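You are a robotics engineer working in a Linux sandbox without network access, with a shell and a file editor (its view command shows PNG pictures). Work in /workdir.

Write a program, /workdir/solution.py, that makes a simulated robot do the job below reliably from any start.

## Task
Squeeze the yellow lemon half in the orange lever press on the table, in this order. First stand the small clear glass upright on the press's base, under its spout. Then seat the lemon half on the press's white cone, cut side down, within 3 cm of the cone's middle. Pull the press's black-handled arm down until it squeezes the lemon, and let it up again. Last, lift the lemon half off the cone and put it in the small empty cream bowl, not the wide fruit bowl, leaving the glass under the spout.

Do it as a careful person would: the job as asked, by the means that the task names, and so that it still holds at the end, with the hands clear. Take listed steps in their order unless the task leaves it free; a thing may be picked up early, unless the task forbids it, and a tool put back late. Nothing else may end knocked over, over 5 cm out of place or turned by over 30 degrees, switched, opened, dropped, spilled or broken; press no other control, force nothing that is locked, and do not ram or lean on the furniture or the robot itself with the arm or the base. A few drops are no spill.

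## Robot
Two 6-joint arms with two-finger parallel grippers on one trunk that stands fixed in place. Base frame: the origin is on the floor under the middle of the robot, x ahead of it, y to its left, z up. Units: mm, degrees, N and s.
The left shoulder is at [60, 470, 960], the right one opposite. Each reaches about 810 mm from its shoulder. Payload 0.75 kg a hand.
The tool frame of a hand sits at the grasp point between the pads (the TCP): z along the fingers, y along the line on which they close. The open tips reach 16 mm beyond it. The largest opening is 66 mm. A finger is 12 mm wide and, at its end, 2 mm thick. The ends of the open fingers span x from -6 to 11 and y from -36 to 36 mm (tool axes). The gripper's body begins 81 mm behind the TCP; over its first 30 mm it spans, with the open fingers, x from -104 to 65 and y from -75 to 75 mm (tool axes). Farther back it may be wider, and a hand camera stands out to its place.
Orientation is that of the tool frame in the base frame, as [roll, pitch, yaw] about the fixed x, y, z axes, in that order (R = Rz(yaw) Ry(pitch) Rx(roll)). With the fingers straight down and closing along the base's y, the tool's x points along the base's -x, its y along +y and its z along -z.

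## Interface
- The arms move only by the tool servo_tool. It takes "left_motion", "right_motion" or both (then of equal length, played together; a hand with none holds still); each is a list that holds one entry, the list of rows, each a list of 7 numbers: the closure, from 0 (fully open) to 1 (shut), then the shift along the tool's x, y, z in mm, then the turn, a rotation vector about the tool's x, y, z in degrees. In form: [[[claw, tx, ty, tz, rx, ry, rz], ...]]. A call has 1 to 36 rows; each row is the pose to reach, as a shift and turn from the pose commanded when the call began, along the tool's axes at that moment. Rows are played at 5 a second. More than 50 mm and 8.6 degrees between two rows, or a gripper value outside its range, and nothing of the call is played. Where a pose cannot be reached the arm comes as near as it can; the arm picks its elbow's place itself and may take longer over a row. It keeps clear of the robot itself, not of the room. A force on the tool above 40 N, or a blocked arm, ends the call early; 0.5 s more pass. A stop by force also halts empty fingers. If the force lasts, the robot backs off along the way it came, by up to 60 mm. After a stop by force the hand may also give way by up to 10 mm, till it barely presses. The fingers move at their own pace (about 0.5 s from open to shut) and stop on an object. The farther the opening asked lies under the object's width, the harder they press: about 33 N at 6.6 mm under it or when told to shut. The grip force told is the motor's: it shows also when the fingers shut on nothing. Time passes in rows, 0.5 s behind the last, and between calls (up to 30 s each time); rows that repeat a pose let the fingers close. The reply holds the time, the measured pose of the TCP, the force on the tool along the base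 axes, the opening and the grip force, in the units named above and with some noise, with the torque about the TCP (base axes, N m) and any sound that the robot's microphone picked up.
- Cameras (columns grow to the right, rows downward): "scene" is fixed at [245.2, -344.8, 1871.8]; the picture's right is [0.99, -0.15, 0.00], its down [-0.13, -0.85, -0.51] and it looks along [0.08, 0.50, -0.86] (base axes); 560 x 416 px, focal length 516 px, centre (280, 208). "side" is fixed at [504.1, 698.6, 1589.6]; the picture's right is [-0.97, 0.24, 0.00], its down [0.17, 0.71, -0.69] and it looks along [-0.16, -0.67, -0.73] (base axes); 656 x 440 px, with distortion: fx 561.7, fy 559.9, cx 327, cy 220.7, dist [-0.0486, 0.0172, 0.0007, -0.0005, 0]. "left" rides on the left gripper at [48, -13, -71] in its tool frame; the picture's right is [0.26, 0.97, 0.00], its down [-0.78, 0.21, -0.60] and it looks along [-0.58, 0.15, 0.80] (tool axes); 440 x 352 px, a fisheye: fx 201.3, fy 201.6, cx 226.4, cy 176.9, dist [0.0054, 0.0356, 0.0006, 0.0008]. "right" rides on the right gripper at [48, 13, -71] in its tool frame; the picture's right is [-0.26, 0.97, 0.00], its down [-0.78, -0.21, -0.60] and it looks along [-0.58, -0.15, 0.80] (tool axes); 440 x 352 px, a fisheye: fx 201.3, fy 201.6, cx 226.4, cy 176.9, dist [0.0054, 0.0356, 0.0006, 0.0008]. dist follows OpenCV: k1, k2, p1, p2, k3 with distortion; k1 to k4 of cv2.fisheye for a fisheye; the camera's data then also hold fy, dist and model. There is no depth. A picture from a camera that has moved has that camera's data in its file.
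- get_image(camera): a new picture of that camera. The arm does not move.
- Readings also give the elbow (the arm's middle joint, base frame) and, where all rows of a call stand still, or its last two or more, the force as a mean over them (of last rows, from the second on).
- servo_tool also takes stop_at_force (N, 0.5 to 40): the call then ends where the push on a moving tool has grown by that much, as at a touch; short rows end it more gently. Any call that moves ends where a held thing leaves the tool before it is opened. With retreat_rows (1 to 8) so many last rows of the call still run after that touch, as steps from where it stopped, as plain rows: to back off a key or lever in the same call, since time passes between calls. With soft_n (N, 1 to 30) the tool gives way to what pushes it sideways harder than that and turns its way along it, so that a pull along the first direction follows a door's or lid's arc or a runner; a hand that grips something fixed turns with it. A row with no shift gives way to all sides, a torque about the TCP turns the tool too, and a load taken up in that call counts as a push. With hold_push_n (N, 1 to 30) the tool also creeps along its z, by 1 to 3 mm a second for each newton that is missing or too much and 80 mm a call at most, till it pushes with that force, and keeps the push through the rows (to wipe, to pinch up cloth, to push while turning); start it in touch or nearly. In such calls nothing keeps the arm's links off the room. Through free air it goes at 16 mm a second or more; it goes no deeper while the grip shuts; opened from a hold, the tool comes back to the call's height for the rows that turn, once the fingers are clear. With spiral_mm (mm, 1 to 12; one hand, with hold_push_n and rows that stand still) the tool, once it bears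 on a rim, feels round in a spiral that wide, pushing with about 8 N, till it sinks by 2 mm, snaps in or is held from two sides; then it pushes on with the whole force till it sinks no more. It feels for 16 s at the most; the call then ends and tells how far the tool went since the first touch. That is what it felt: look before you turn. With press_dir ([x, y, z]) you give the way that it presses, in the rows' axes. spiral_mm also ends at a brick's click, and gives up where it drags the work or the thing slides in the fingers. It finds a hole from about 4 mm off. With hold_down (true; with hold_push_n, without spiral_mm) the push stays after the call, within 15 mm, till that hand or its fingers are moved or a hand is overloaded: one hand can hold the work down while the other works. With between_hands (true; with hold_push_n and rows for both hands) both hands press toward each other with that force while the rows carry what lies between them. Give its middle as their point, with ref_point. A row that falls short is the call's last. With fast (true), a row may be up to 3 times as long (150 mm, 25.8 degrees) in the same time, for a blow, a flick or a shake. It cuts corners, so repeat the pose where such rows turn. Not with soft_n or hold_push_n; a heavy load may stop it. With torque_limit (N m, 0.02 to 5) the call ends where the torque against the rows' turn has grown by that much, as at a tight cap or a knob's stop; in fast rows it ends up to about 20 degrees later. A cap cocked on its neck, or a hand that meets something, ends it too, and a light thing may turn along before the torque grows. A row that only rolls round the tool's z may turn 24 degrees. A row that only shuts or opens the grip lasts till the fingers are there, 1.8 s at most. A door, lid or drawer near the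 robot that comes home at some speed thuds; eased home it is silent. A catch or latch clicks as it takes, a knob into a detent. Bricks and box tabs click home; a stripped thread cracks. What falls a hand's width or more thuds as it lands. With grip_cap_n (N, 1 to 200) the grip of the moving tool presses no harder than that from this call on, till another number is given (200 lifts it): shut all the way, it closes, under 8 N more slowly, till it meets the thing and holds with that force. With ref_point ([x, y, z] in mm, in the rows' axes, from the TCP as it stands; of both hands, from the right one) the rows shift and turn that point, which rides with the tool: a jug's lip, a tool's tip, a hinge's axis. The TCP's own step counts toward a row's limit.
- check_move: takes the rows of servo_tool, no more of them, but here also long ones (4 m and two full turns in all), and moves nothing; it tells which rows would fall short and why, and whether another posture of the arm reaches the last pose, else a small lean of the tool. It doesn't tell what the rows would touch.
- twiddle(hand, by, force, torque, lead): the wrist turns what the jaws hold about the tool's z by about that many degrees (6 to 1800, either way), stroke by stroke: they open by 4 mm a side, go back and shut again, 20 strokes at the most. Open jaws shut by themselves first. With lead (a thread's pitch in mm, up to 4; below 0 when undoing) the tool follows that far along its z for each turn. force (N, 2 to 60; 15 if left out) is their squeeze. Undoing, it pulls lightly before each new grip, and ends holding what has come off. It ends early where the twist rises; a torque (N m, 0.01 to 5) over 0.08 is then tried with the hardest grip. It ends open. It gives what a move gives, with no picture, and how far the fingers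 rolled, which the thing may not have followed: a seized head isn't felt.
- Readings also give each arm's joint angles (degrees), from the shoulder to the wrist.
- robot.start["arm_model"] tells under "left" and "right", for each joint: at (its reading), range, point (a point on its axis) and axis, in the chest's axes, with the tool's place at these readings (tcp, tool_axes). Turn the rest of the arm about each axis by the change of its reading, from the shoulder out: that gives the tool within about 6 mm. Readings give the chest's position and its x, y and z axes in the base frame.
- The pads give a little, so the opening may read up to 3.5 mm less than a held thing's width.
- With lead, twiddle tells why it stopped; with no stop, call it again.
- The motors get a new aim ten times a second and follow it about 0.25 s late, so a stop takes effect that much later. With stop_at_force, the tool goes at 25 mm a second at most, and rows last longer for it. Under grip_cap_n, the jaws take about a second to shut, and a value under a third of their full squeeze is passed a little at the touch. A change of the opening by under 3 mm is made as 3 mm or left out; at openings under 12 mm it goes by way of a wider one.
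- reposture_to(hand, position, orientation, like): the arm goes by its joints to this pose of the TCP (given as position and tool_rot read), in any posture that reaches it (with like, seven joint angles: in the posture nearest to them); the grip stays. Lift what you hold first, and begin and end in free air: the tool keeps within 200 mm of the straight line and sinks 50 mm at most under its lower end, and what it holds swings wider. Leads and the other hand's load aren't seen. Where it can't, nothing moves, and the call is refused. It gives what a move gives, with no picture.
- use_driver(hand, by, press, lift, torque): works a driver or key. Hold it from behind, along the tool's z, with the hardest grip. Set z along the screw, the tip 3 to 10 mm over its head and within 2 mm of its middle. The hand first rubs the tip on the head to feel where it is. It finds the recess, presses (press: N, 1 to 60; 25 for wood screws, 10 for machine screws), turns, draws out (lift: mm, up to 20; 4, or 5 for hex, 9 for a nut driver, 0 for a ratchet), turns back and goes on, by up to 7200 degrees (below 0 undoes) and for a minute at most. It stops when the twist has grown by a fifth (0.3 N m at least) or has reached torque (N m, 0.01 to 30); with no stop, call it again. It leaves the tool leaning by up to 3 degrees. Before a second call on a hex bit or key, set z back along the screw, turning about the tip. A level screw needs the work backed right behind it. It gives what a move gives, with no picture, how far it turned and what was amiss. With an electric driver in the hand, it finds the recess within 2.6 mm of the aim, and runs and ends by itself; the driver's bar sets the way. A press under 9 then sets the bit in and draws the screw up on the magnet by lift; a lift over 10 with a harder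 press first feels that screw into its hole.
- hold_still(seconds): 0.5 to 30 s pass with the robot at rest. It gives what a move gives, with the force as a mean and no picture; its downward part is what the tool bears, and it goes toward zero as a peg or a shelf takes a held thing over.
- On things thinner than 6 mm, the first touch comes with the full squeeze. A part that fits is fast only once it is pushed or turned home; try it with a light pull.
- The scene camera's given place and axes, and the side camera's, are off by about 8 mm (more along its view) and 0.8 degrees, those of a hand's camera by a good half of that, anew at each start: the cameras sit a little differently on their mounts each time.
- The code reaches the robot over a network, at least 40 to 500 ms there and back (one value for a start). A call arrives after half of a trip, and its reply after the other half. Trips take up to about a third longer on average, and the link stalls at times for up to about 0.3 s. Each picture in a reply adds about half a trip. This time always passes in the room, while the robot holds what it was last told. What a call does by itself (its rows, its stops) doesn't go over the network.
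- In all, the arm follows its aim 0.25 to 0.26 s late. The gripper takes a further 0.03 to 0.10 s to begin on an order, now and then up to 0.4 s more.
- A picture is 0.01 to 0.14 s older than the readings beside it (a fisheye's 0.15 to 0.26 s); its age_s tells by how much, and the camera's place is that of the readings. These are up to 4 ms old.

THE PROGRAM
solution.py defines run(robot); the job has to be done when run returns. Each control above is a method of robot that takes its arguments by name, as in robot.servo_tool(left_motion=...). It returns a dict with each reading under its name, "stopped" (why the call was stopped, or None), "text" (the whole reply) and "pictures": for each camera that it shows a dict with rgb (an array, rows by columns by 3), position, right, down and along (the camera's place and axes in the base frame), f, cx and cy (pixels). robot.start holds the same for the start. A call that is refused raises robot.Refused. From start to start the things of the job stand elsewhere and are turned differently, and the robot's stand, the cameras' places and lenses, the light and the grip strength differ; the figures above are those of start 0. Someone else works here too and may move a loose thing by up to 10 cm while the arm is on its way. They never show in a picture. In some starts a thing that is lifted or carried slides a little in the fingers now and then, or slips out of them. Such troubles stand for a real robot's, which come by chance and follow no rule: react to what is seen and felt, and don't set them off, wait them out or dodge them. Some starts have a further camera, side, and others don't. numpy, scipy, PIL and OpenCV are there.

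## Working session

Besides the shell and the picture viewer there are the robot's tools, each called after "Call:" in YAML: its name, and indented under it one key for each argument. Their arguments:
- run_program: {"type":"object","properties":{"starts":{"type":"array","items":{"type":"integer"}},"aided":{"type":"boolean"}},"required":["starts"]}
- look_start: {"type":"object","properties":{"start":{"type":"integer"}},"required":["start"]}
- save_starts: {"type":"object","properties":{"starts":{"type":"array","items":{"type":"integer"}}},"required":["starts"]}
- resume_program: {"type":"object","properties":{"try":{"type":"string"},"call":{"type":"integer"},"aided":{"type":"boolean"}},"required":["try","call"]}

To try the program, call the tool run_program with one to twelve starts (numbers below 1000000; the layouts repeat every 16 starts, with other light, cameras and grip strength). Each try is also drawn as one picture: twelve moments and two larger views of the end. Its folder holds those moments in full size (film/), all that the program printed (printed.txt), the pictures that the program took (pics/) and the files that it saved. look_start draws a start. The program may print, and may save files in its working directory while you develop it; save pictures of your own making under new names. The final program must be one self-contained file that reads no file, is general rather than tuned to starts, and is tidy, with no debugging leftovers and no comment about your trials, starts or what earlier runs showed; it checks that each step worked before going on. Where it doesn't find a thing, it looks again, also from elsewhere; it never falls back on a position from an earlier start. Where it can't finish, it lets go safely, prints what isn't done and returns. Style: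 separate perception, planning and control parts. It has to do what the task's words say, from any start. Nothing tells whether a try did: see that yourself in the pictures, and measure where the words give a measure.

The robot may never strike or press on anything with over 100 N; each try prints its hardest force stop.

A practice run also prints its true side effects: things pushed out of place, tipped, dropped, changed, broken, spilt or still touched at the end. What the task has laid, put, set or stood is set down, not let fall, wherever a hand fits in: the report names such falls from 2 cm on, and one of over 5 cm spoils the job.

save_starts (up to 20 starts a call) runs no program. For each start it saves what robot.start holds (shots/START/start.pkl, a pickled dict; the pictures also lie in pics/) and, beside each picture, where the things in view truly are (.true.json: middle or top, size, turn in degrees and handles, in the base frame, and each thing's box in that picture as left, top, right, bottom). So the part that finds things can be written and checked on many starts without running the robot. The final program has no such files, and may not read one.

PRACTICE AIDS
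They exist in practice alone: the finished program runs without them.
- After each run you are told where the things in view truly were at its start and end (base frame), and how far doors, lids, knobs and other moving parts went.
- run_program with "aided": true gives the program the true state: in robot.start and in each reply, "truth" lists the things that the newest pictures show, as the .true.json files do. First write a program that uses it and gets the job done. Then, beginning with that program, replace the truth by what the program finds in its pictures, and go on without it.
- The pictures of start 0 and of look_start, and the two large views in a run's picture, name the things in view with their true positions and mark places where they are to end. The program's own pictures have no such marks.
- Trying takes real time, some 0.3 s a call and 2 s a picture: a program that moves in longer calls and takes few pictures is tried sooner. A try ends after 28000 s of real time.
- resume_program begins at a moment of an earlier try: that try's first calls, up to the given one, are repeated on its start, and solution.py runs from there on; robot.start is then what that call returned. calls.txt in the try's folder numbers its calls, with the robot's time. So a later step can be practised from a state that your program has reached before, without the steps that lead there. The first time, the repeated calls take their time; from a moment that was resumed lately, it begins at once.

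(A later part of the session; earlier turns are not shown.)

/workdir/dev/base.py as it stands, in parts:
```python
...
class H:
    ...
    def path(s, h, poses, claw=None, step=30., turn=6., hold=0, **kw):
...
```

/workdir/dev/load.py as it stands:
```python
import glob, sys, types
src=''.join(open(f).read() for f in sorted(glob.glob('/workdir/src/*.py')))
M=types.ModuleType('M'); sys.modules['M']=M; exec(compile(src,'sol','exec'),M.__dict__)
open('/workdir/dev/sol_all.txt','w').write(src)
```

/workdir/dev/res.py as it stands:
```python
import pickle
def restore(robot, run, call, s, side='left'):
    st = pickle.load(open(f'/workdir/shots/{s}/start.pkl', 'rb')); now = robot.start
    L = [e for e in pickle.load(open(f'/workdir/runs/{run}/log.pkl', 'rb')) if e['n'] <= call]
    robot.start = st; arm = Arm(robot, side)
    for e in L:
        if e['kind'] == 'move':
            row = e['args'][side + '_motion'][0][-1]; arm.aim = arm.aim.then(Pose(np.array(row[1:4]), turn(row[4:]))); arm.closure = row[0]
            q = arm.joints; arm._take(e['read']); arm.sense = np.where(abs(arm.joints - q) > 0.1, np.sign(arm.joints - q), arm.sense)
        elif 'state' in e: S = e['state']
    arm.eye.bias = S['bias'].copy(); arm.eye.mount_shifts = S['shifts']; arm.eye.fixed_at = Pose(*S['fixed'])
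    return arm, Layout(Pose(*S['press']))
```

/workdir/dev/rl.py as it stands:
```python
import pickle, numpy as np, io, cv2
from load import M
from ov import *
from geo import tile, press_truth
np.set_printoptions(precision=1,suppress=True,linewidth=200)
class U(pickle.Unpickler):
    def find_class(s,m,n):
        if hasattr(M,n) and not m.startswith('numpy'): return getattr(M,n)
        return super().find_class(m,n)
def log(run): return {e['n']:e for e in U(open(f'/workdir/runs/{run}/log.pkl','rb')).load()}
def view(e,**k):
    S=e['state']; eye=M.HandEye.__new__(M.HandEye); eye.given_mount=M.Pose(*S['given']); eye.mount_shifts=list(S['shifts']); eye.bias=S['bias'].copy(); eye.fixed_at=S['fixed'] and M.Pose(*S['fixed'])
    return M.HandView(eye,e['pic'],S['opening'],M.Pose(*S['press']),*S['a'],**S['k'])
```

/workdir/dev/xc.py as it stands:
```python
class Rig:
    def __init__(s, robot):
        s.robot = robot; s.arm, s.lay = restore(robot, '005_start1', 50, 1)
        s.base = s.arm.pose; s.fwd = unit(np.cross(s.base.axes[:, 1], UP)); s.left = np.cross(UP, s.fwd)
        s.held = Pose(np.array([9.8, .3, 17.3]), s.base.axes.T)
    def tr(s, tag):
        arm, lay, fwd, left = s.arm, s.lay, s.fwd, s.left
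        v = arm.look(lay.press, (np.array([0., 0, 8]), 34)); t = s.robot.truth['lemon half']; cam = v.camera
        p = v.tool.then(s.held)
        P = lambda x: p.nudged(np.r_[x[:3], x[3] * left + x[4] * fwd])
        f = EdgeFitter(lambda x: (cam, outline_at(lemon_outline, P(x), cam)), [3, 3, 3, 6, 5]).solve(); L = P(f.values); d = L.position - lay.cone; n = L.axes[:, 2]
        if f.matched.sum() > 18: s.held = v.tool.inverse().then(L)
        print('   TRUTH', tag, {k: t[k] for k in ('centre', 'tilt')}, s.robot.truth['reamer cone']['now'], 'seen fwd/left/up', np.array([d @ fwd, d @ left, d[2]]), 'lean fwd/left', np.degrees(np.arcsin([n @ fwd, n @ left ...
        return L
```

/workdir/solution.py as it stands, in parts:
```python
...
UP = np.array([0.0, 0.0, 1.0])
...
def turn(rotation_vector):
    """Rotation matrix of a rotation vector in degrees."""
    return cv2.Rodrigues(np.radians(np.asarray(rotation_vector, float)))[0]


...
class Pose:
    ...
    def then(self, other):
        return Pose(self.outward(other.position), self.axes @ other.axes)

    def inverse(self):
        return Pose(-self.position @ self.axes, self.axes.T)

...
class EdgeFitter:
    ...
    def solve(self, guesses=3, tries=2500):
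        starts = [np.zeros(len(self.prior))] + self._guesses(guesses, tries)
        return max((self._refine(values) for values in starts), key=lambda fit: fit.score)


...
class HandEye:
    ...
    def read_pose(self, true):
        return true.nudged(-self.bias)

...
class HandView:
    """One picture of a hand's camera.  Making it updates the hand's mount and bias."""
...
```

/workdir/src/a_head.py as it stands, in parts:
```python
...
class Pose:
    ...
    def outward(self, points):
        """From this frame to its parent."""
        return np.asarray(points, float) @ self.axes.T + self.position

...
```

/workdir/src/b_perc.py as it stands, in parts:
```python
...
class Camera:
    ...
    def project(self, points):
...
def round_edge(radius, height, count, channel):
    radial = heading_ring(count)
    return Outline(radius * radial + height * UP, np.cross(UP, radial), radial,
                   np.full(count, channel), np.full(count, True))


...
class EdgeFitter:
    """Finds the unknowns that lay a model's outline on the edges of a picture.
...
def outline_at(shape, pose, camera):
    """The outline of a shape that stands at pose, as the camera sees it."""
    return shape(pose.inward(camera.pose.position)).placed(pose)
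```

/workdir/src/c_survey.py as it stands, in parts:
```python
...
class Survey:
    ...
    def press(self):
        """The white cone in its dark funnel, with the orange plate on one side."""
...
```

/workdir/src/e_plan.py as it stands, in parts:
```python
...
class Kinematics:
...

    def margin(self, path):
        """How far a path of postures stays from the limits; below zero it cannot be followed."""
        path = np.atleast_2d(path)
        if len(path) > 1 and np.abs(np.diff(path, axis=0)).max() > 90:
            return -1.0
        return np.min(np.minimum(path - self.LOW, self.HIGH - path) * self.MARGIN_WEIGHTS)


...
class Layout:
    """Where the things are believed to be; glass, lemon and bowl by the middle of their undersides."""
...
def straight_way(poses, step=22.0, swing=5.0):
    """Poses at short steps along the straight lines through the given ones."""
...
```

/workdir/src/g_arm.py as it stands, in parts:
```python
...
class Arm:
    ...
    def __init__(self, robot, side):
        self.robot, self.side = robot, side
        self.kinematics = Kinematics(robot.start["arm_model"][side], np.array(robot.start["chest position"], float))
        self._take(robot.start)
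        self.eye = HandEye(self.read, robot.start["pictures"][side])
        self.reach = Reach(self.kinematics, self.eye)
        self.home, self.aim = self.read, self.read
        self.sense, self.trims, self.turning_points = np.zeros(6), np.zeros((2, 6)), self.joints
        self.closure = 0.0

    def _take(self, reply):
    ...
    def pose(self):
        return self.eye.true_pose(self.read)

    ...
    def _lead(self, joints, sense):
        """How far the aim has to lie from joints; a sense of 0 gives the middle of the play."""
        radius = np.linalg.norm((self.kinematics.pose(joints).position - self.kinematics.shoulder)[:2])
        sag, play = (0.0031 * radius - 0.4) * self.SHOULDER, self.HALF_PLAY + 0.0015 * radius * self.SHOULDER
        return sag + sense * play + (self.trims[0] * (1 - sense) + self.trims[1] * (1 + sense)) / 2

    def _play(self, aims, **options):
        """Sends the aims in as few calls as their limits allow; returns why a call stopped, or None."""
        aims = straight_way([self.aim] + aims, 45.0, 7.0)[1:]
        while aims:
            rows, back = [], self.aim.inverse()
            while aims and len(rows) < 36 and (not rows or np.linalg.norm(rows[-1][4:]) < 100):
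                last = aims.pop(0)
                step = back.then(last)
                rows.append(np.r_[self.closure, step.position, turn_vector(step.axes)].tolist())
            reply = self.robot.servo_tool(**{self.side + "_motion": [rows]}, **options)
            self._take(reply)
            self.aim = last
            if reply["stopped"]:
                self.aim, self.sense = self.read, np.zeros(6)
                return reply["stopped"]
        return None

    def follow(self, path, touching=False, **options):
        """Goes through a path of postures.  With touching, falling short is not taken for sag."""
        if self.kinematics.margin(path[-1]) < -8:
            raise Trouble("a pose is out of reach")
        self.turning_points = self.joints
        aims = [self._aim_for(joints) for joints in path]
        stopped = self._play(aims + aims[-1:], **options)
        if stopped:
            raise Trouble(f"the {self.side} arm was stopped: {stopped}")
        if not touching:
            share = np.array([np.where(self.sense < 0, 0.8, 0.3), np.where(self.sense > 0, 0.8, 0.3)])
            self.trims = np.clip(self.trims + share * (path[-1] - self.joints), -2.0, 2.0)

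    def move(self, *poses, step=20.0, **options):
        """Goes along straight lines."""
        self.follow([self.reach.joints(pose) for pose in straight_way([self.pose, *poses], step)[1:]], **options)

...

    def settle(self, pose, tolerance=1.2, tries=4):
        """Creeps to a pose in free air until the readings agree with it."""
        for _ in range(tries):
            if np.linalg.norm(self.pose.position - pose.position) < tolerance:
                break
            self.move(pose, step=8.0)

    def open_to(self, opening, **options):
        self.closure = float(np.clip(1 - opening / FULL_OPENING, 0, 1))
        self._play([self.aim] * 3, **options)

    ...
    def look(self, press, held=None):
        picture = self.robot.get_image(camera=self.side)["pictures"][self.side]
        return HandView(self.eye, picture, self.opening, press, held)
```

View /workdir/v/m.png

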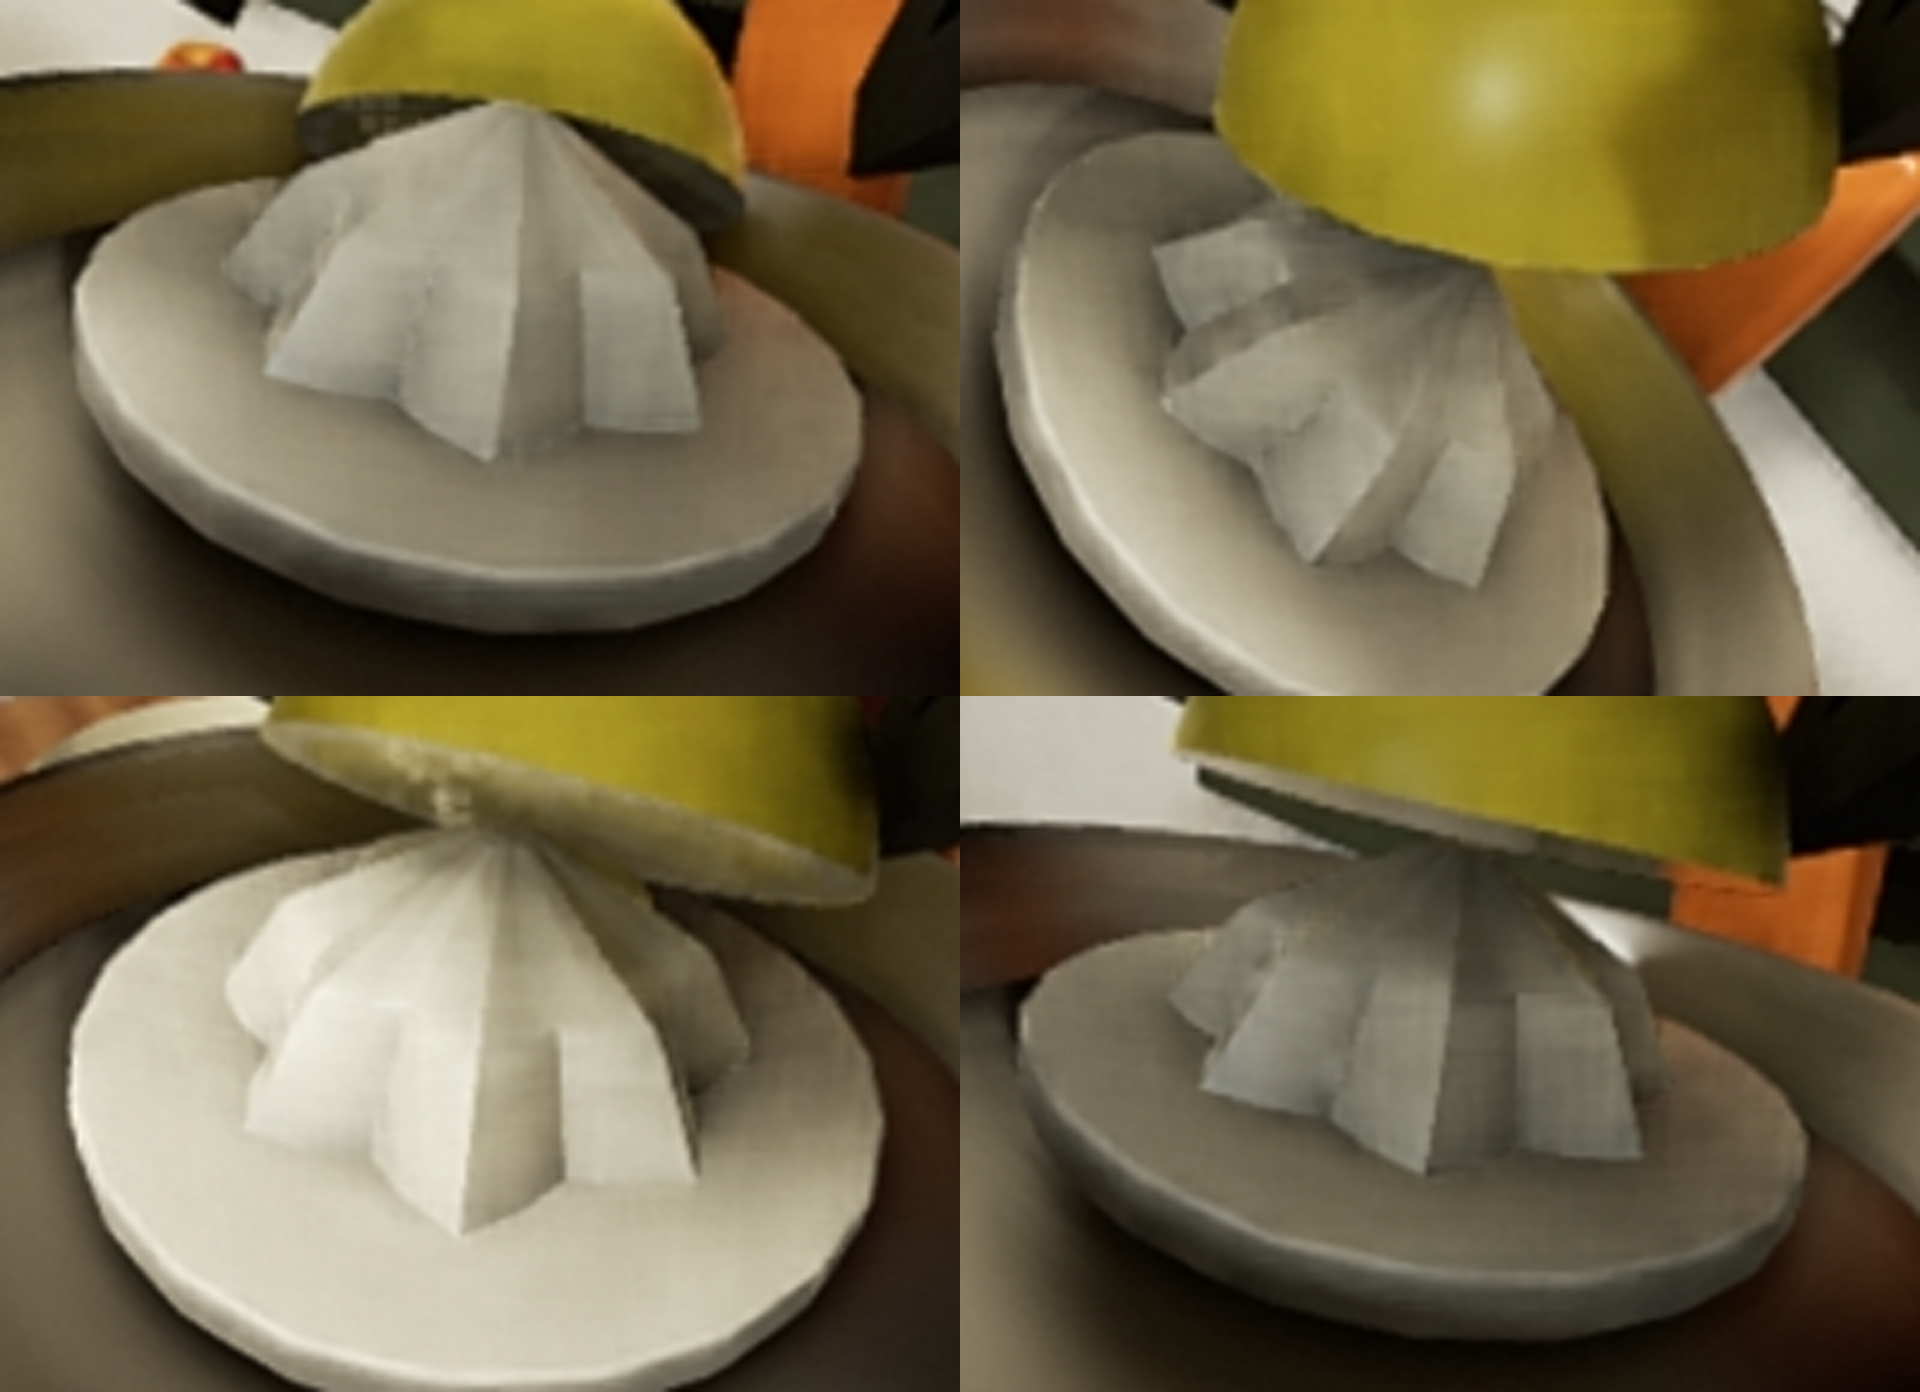

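```bash
cd /workdir; python3 - <<'E'
s=open('src/g_arm.py').read()
old=s[s.index('    def settle('):s.index('    def open_to(')]
new='''    def creep(self, pose, finest=0.035):
        """A short, exact step from where the last picture was taken.

        Only the joints that have to move are pushed through their play; then every aim comes back to
        the middle of the play, so that the arm stays put.
        """
        goal = self.reach.joints(pose)
        goal[3:] = np.where(np.abs(goal - self.joints)[3:] > 0.5, goal[3:], self.joints[3:])
        goal = self.kinematics.bring(goal, self.eye.read_pose(pose).position)
        self.sense = np.where(np.abs(goal - self.joints) > finest, np.sign(goal - self.joints), 0.0)
        goal = np.where(self.sense, goal, self.joints)
        push, rest = (self.kinematics.pose(goal + self._lead(goal, share * self.sense)) for share in (1.0, 0.3))
        self._play([push] * 5 + [rest])
        self.crept_to = goal

    def _learn(self, goal):
        shares = np.array([np.interp(self.sense, [-1, 0, 1], weights) for weights in ([0.8, 0, 0.3], [0.3, 0, 0.8])])
        self.trims = np.clip(self.trims + shares * (goal - self.joints), -2.0, 2.0)

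'''
s=s.replace(old,old+new)
s=s.replace('''            share = np.array([np.where(self.sense < 0, 0.8, 0.3), np.where(self.sense > 0, 0.8, 0.3)])
            self.trims = np.clip(self.trims + share * (path[-1] - self.joints), -2.0, 2.0)
''','''            self._learn(path[-1])
''')
s=s.replace("        self.closure = 0.0\n","        self.closure, self.crept_to = 0.0, None\n")
s=s.replace('''        return HandView(self.eye, picture, self.opening, press, held)
''','''        view = HandView(self.eye, picture, self.opening, press, held)
        self.read, self.joints = view.read, self.kinematics.joints(view.read)
        if self.crept_to is not None:
            self._learn(self.crept_to)
        self.crept_to = None
        return view
''')
s=s.replace("        aims = straight_way([self.aim] + aims, 45.0, 7.0)[1:]\n","        aims, self.crept_to = straight_way([self.aim] + aims, 45.0, 7.0)[1:], None\n")
open('src/g_arm.py','w').write(s)
s=open('src/e_plan.py').read()
s=s.replace('''    def margin(self, path):''','''    def bring(self, joints, position):
        """The posture near joints that puts the TCP at position, with the wrist's angles kept."""
        for _ in range(2):
            here = self.pose(joints).position
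            slopes = np.array([self.pose(joints + step).position - here for step in 0.1 * np.eye(6)[:3]]).T / 0.1
            joints = joints + np.r_[np.linalg.solve(slopes, position - here), 0, 0, 0]
        return joints

    def margin(self, path):''')
open('src/e_plan.py','w').write(s)
E
cat > dev/x6.py <<'E'
def run(robot):
    R = Rig(robot); arm, lay, fwd, left = R.arm, R.lay, R.fwd, R.left
    R.tr('start')
    OFF = 1.1 * fwd + 0 * left
    def goal(h):
        L = arm.pose.then(R.held); n = L.axes[:, 2]
        A = turn(np.degrees(np.cross(n, UP))) @ L.axes
        return Pose(lay.cone + OFF + (h - 0.5) * UP, A).then(R.held.inverse())
    arm.move(goal(5), step=4); L = R.tr('above')
    for h in (3, 3, 3, 1.5, 1.5, 0.6, 0.1, -0.2):
        q = arm.joints; arm.creep(goal(h)); want = arm.crept_to - q; L = R.tr('h %.1f' % h)
        with np.printoptions(precision=2): print('      want', want, 'got', arm.joints - q, 'trims', arm.trims.ravel())
    arm.open_to(66); R.tr('open')
    robot.hold_still(seconds=4); R.tr('later')
    arm.move(arm.pose.then(Pose(-30 * UP)), step=3); R.tr('back')
    robot.hold_still(seconds=10); R.tr('later')
E
cat src/*.py dev/res.py dev/xc.py dev/x6.py dev/dbg.py > solution.py
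```

```text
(no output)
```

Call:
resume_program:
  try: "005_start1"
  call: 50
  aided: true

```text
start 1: the program ran to its end; ended at 166 s after 27 calls; force stops 0; side effects: none; picture: runs/011_start1/film.png
truly, at the start (base frame, mm): juice glass middle [481.0, 16.0, 790.0], turned -41.0 degrees; juice spout stand top [423.0, 150.0, 760.0], turned -90.0 degrees; lemon half middle [307.0, -32.0, 763.0], turned -4.0 degrees; citrus press middle [501.0, 150.0, 858.0], turned -90.0 degrees; citrus press arm middle [578.0, 150.0, 1098.0], turned to -0.0 degrees (shut 0.0, open 78.0); dessert bowl middle [385.0, 321.0, 771.0], turned -103.0 degrees; carrot baby food jar lid middle [380.0, 560.0, 808.0], turned -90.0 degrees; carrot baby food jar middle [380.0, 560.0, 778.0], turned -90.0 degrees; toddler spoon middle [380.0, 450.0, 748.0], turned 102.0 degrees
truly, at the end (base frame, mm): juice glass middle [441.0, 151.0, 806.0], turned -28.0 degrees; juice spout stand top [423.0, 150.0, 760.0], turned -90.0 degrees; lemon half middle [539.0, 150.0, 951.0], turned 111.0 degrees; citrus press middle [501.0, 150.0, 858.0], turned -90.0 degrees; citrus press arm middle [578.0, 150.0, 1098.0], turned to -0.0 degrees (shut 0.0, open 78.0); dessert bowl middle [385.0, 321.0, 771.0], turned -103.0 degrees; reamer cone middle [540.0, 150.0, 914.0], slid to -0.0 (shut 0.0, open 4.0); citrus press cord middle [661.0, 159.0, 760.0]; citrus press plug middle [740.0, 180.0, 759.0], turned -91.0 degrees; letter block middle [380.0, -110.0, 765.0], turned 124.0 degrees; apple middle [676.0, 400.0, 784.0], turned 90.0 degrees; place mat middle [660.0, -119.0, 746.0], its own corners [[793.0, -277.0, 746.0], [778.0, 41.0, 746.0], [535.0, 36.0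, 746.0], [550.0, -282.0, 746.0]], 100% lying open; fruit bowl middle [680.0, 400.0, 773.0], turned 90.0 degrees; crayon middle [601.0, -169.0, 752.0], turned 87.0 degrees; letter block middle [405.0, -175.0, 765.0], turned 107.0 degrees; toddler spoon middle [380.0, 450.0, 748.0], turned 102.0 degrees
truly, parts that move: citrus press arm turns from 0 (shut) to 78 (open) degrees: -0 at the start, -0 to -0 on the way, -0 at the end; reamer cone slides from 0 (shut) to 4 (open) mm: -0 at the start, -0 to -0 on the way, -0 at the end
left/up [1.3 1.3 0. ] lean fwd/left [-0.3 -0.2] support 19.01 29 32
      want [ 0.   -0.11 -0.2   0.    0.    0.  ] got [-0.01  0.02 -0.    0.    0.15 -0.02] trims [ 0.03  0.08  0.32 -0.2  -0.19  0.14  0.01  0.15  0.1  -0.08 -0.07  0.14]
  #16 t=136.4 l rows=6 p=[539.3, 148.3, 957.6] F=[-2.9, 1.1, 0.2] w=56.0 gf=15.0  
  #17 view press=True 23/24 bias=[-14.7  11.3  -0.   -3.2   1.1   0.2] mount=[-0.1 -0.  -1.5] tool=[524.5 159.  956.7]
   TRUTH h 0.1 {'centre': [540.0, 151.0, 953.0], 'tilt': 2} -0.0 seen fwd/left/up [1.7 0.6 0.8] lean fwd/left [-0.4 -0.4] support 19.76 27 32
      want [ 0.   -0.23 -0.35  0.    0.    0.  ] got [-0.02 -0.3  -0.61  0.03  0.34  0.18] trims [ 0.03  0.13  0.52 -0.2  -0.19  0.14  0.01  0.17  0.18 -0.08 -0.07  0.14]
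  #18 t=139.6 l rows=6 p=[538.3, 147.6, 956.2] F=[-3.1, 4.6, -1.4] w=56.0 gf=15.0  
  #19 view press=True 23/24 bias=[-14.8  11.   -0.3  -3.2   1.1   0.2] mount=[-0.1 -0.  -1.5] tool=[523.4 158.5 955.1]
   TRUTH h -0.2 {'centre': [539.0, 150.0, 951.0], 'tilt': 2} -0.0 seen fwd/left/up [ 0.3  0.8 -0.8] lean fwd/left [-0.3 -0.7] support 18.19 28 32
      want [-0.06 -0.19 -0.07  0.    0.    0.  ] got [-0.11 -0.16 -0.03 -0.01  0.25  0.12] trims [ 0.08  0.11  0.49 -0.2  -0.19  0.14  0.03  0.16  0.17 -0.08 -0.07  0.14]
  #20 t=142.9 l rows=3 p=[538.1, 147.5, 955.7] F=[-0.5, 0.3, 0.1] w=66.0 gf=0.0  
  #21 view press=True 23/24 bias=[-14.7  10.9  -0.2  -3.2   1.    0.2] mount=[-0.1 -0.  -1.5] tool=[523.2 158.3 954.8]
   TRUTH open {'centre': [539.0, 150.0, 951.0], 'tilt': 0} -0.0 seen fwd/left/up [-1.6  0.4 -0.8] lean fwd/left [2.5 0.2] support 18.07 27 32
  #22 view press=True 23/24 bias=[-14.8  11.2  -0.2  -3.1   1.1   0.2] mount=[-0.1 -0.  -1.5] tool=[523.1 158.5 954.9]
   TRUTH later {'centre': [539.0, 150.0, 951.0], 'tilt': 0} -0.0 seen fwd/left/up [-1.8  0.4 -0.7] lean fwd/left [2.4 0.1] support 18.16 27 32
  #23 t=153.2 l rows=11 p=[518.6, 136.8, 974.5] F=[3.3, -1.3, -8.5] w=66.0 gf=0.1  
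  #24 view press=True 22/25 bias=[-14.8  11.2   0.1  -3.    1.1   0.2] mount=[-0.1 -0.  -1.5] tool=[503.4 147.5 974.1]
   TRUTH back {'centre': [539.0, 150.0, 951.0], 'tilt': 0} -0.0 seen fwd/left/up [-24.9   3.1  15.1] lean fwd/left [-2. -8.] support 34.22 9 32
  #25 view press=True 25/26 bias=[-14.7  10.8   0.2  -3.    1.    0.3] mount=[-0.1 -0.  -1.5] tool=[503.2 146.3 979.2]
   TRUTH later {'centre': [539.0, 150.0, 951.0], 'tilt': 0} -0.0 seen fwd/left/up [-26.7   1.3  19.2] lean fwd/left [-5.8 -6.6] support 40.29 7 32
cpu 7.5
```

```bash
cd /workdir; cut -c1-230 runs/011_start1/printed.txt | head -24
```

```text
  #1 view press=True 23/24 bias=[-14.9  11.3  -0.3  -3.3   1.3   0.2] mount=[-0.1 -0.  -1.5] tool=[523.9 159.8 955.1]
   TRUTH start {'centre': [539.0, 151.0, 951.0], 'tilt': 5} -0.0 seen fwd/left/up [ 1.9  0.5 -0.4] lean fwd/left [-2.6  2.6] support 18.49 31 32
  #2 t=113.9 l rows=3 p=[539.4, 147.9, 960.9] F=[-16.2, 18.3, -2.6] w=56.2 gf=15.5  
  #3 view press=True 22/24 bias=[-14.8  11.1  -0.2  -3.2   1.2   0.2] mount=[-0.1 -0.  -1.5] tool=[524.7 158.6 959.9]
   TRUTH above {'centre': [540.0, 150.0, 956.0], 'tilt': 2} -0.0 seen fwd/left/up [ 1.4 -0.   4.1] lean fwd/left [-0.3  0. ] support 23.12 30 32
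  #4 t=117.1 l rows=6 p=[539.4, 148.6, 956.7] F=[-1.6, 2.4, -1.9] w=56.2 gf=15.1  
  #5 view press=True 23/24 bias=[-14.7  11.3  -0.1  -3.2   1.2   0.2] mount=[-0.1 -0.  -1.5] tool=[524.4 159.2 955.7]
   TRUTH h 3.0 {'centre': [540.0, 151.0, 952.0], 'tilt': 2} -0.0 seen fwd/left/up [ 1.5  0.9 -0.1] lean fwd/left [-0.4 -0.9] support 18.92 29 32
      want [ 0.   -0.14  0.04  0.    0.    0.  ] got [-0.02 -0.48 -0.07  0.01  0.24  0.19] trims [ 0.01  0.19 -0.15 -0.2   0.    0.04  0.02  0.07  0.01 -0.08  0.01  0.1 ]
  #6 t=120.3 l rows=6 p=[539.2, 145.7, 963.6] F=[2.1, -3.1, -3.1] w=56.2 gf=15.7  
  #7 view press=True 23/24 bias=[-14.7  11.    0.1  -3.2   1.2   0.2] mount=[-0.1 -0.  -1.5] tool=[524.6 156.3 963. ]
   TRUTH h 3.0 {'centre': [540.0, 148.0, 959.0], 'tilt': 2} -0.0 seen fwd/left/up [ 0.1 -1.9  7.2] lean fwd/left [-0.4  0.1] support 26.22 30 32
      want [-0.04  0.19 -0.14  0.    0.    0.  ] got [-0.16  0.24 -0.89 -0.1   0.33  0.09] trims [ 0.1   0.18  0.45 -0.2   0.    0.04  0.05  0.03  0.24 -0.08  0.01  0.1 ]
  #8 t=123.5 l rows=6 p=[539.3, 148.8, 957.2] F=[11.1, -13.8, -0.7] w=56.2 gf=15.5  
  #9 view press=True 23/24 bias=[-14.7  11.4  -0.1  -3.2   1.1   0.2] mount=[-0.1 -0.  -1.5] tool=[524.3 159.5 956.4]
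   TRUTH h 3.0 {'centre': [540.0, 151.0, 952.0], 'tilt': 2} -0.0 seen fwd/left/up [1.7 1.3 0.6] lean fwd/left [-0.4 -0.8] support 19.58 29 32
      want [ 0.19  0.13  1.07  0.   -0.65  0.  ] got [ 0.21  0.09  1.29 -0.   -0.68 -0.02] trims [ 0.09  0.19  0.38 -0.2   0.03  0.04  0.03  0.07  0.06 -0.08  0.02  0.1 ]
  #10 t=126.7 l rows=6 p=[539.4, 148.8, 959.2] F=[-7.0, 7.6, -1.3] w=56.0 gf=15.3  
  #11 view press=True 23/24 bias=[-14.8  11.1  -0.1  -3.2   1.1   0.2] mount=[-0.1 -0.  -1.5] tool=[524.4 159.5 958.2]
   TRUTH h 1.5 {'centre': [540.0, 151.0, 954.0], 'tilt': 2} -0.0 seen fwd/left/up [1.6 1.2 2.3] lean fwd/left [-0.3 -0.9] support 21.29 29 32
      want [-0.07 -0.08 -0.23  0.    0.    0.  ] got [ 0.01  0.   -0.31 -0.    0.3   0.14] trims [ 0.03  0.13  0.45 -0.2   0.03  0.04  0.01  0.05  0.09 -0.08  0.02  0.1 ]
  #12 t=129.9 l rows=6 p=[539.2, 148.6, 956.7] F=[11.9, -15.6, 0.4] w=56.0 gf=15.3  
  #13 view press=True 23/24 bias=[-14.8  11.1   0.1  -3.2   1.1   0.2] mount=[-0.1 -0.  -1.5] tool=[524.1 159.1 956. ]
   TRUTH h 1.5 {'centre': [540.0, 151.0, 952.0], 'tilt': 2} -0.0 seen fwd/left/up [1.3 0.8 0.1] lean fwd/left [-0.3 -0.2] support 19.13 28 32
```

```bash
cd /workdir; cat dev/ov.py dev/geo.py | head -80; python3 - <<'E'
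import sys; sys.path.insert(0,'dev')
from rl import *
ims=[]
for run,n in (('011_start1',21),('011_start1',25)):
    e=log(run)[n]; v=view(e); cam=v.camera; k=5
    im=cv2.resize(np.asarray(e['pic']['rgb']),None,fx=k,fy=k,interpolation=cv2.INTER_CUBIC)
    lay=M.Layout(v.press)
    f=M.EdgeFitter(lambda x:(cam,M.outline_at(M.lemon_outline,M.Pose(lay.cone+x),cam)),[3,3,3]).solve(); print(f.values,f.matched.sum(),f.spread)
    o=M.outline_at(M.lemon_outline,M.Pose(lay.cone+f.values),cam)
    pts=[o.points[o.shown], v.press.outward(M.round_edge(40.3,169,60,0).points), v.press.outward(M.round_edge(40.3,165,60,0).points), v.press.outward(M.round_edge(72,172,90,0).points)]
    for P,c in zip(pts,((255,0,0),(0,255,0),(0,128,255),(255,0,255))):
        for p in (cam.project(P)+.5)*k-.5: cv2.circle(im,tuple(np.round(p*16).astype(int)),30,c,-1,cv2.LINE_AA,4)
    ims.append(im[::-1,::-1][130*k:345*k,100*k:295*k])
cv2.imwrite('v/m.png',np.hstack(ims)[...,::-1])
E
```

```text
import numpy as np, cv2
def overlay(img,camera,outline,fit,k=2):
    uv=(camera.project(outline.points)+0.5)*k-0.5
    for p,s,m in zip(uv,fit.shown,fit.matched):
        if s: cv2.circle(img,tuple(np.round(p*16).astype(int)),26,(0,255,0) if m else (255,0,255),-1,cv2.LINE_AA,4)
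    return img
def big(camera,k=2): return cv2.resize(np.clip(camera.rgb,0,255).astype(np.uint8),None,fx=k,fy=k,interpolation=cv2.INTER_CUBIC)
import numpy as np, cv2, pickle, json, glob
from scipy.spatial.transform import Rotation as Rot
np.set_printoptions(precision=1, suppress=True, linewidth=200)
class Cam:
    def __init__(s, pic):
        s.rgb=pic['rgb']; s.p=np.array(pic['position'],float)
        R=np.array([pic['right'],pic['down'],pic['along']],float).T
        u,_,vt=np.linalg.svd(R); s.R=u@vt
        s.fx=pic['f']; s.fy=pic.get('fy',pic['f']); s.cx=pic['cx']; s.cy=pic['cy']; s.model=pic.get('model'); s.d=np.array(pic.get('dist',[0]*5),float)
    def proj(s,P):
        q=(np.asarray(P,float)-s.p)@s.R
        if s.model=='fisheye':
            r=np.hypot(q[...,0],q[...,1])+1e-9; t=np.arctan2(r,q[...,2]); t2=t*t; k=s.d
            m=t*(1+t2*(k[0]+t2*(k[1]+t2*(k[2]+t2*k[3]))))/r
            x,y=q[...,0]*m,q[...,1]*m
        else:
            x,y=q[...,0]/q[...,2],q[...,1]/q[...,2]; k=s.d; r2=x*x+y*y; m=1+r2*(k[0]+r2*(k[1]+r2*k[4]))
            x,y=x*m+2*k[2]*x*y+k[3]*(r2+2*x*x), y*m+k[2]*(r2+2*y*y)+2*k[3]*x*y
        return np.stack([s.fx*x+s.cx,s.fy*y+s.cy],-1)
    def ray(s,uv):
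        uv=np.asarray(uv,float); x=(uv[...,0]-s.cx)/s.fx; y=(uv[...,1]-s.cy)/s.fy; k=s.d
        if s.model=='fisheye':
            rd=np.hypot(x,y)+1e-9; t=rd.copy()
            for _ in range(20):
                t2=t*t; t=0.5*t+0.5*rd/(1+t2*(k[0]+t2*(k[1]+t2*(k[2]+t2*k[3]))))
            q=np.stack([x/rd*np.sin(t),y/rd*np.sin(t),np.cos(t)],-1)
        else:
            a,b=x.copy(),y.copy()
            for _ in range(10):
                r2=a*a+b*b; m=1+r2*(k[0]+r2*(k[1]+r2*k[4]))
                a,b=(x-2*k[2]*a*b-k[3]*(r2+2*a*a))/m,(y-k[2]*(r2+2*b*b)-2*k[3]*a*b)/m
            q=np.stack([a,b,np.ones_like(a)],-1); q/=np.linalg.norm(q,axis=-1,keepdims=True)
        return q@s.R.T
    def onz(s,uv,z):
        d=s.ray(uv); return s.p+d*((z-s.p[2])/d[...,2])[...,None]
def circ(c,r,z,n=48):
    a=np.linspace(0,2*np.pi,n+1); return np.c_[c[0]+r*np.cos(a),c[1]+r*np.sin(a),np.full(n+1,z,float)]
def seg(a,b,n=12): return np.linspace(a,b,n)
def press_truth(T):
    pv=np.array(T['citrus press arm']['pivot'][:2]); st=np.array(T['juice spout stand']['top'][:2])
    u=(pv-st)/np.linalg.norm(pv-st); return (pv-82*u+st+117*u)/2, np.arctan2(u[1],u[0])
def toW(P,c,a):
    P=np.asarray(P,float); R=Rot.from_euler('z',a).as_matrix(); return P@R.T+[c[0],c[1],0]
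def start(s):
    st=pickle.load(open(f'/workdir/shots/{s}/start.pkl','rb')); T={}
    for f in glob.glob(f'/workdir/shots/{s}/pics/*.true.json'):
        for t in json.load(open(f))['things']: T[t['name']]=t
    return st,T
def draw(cam,curves,k=2,col=(0,255,255),img=None):
    if img is None: img=cv2.resize(cam.rgb,None,fx=k,fy=k,interpolation=cv2.INTER_CUBIC)
    for c in curves:
        uv=(cam.proj(c)+0.5)*k-0.5
        if np.abs(uv).max()<1e4: cv2.polylines(img,[np.round(uv*16).astype(np.int32)],False,col,1,cv2.LINE_AA,4)
    return img
def tile(ims,cols,out):
    H=max(i.shape[0] for i in ims); W=max(i.shape[1] for i in ims); rows=(len(ims)+cols-1)//cols
    m=np.zeros((H*rows,W*cols,3),np.uint8)
    for k,i in enumerate(ims): m[k//cols*H:k//cols*H+i.shape[0],k%cols*W:k%cols*W+i.shape[1]]=i if i.ndim==3 else i[...,None]
    cv2.imwrite(out,m[...,::-1])
[-0.2  0.5 -0.5] 21 [0.4 0.3 0.2]
[-0.5 -0.1 -0.4] 30 [0.5 0.4 0.3]
```

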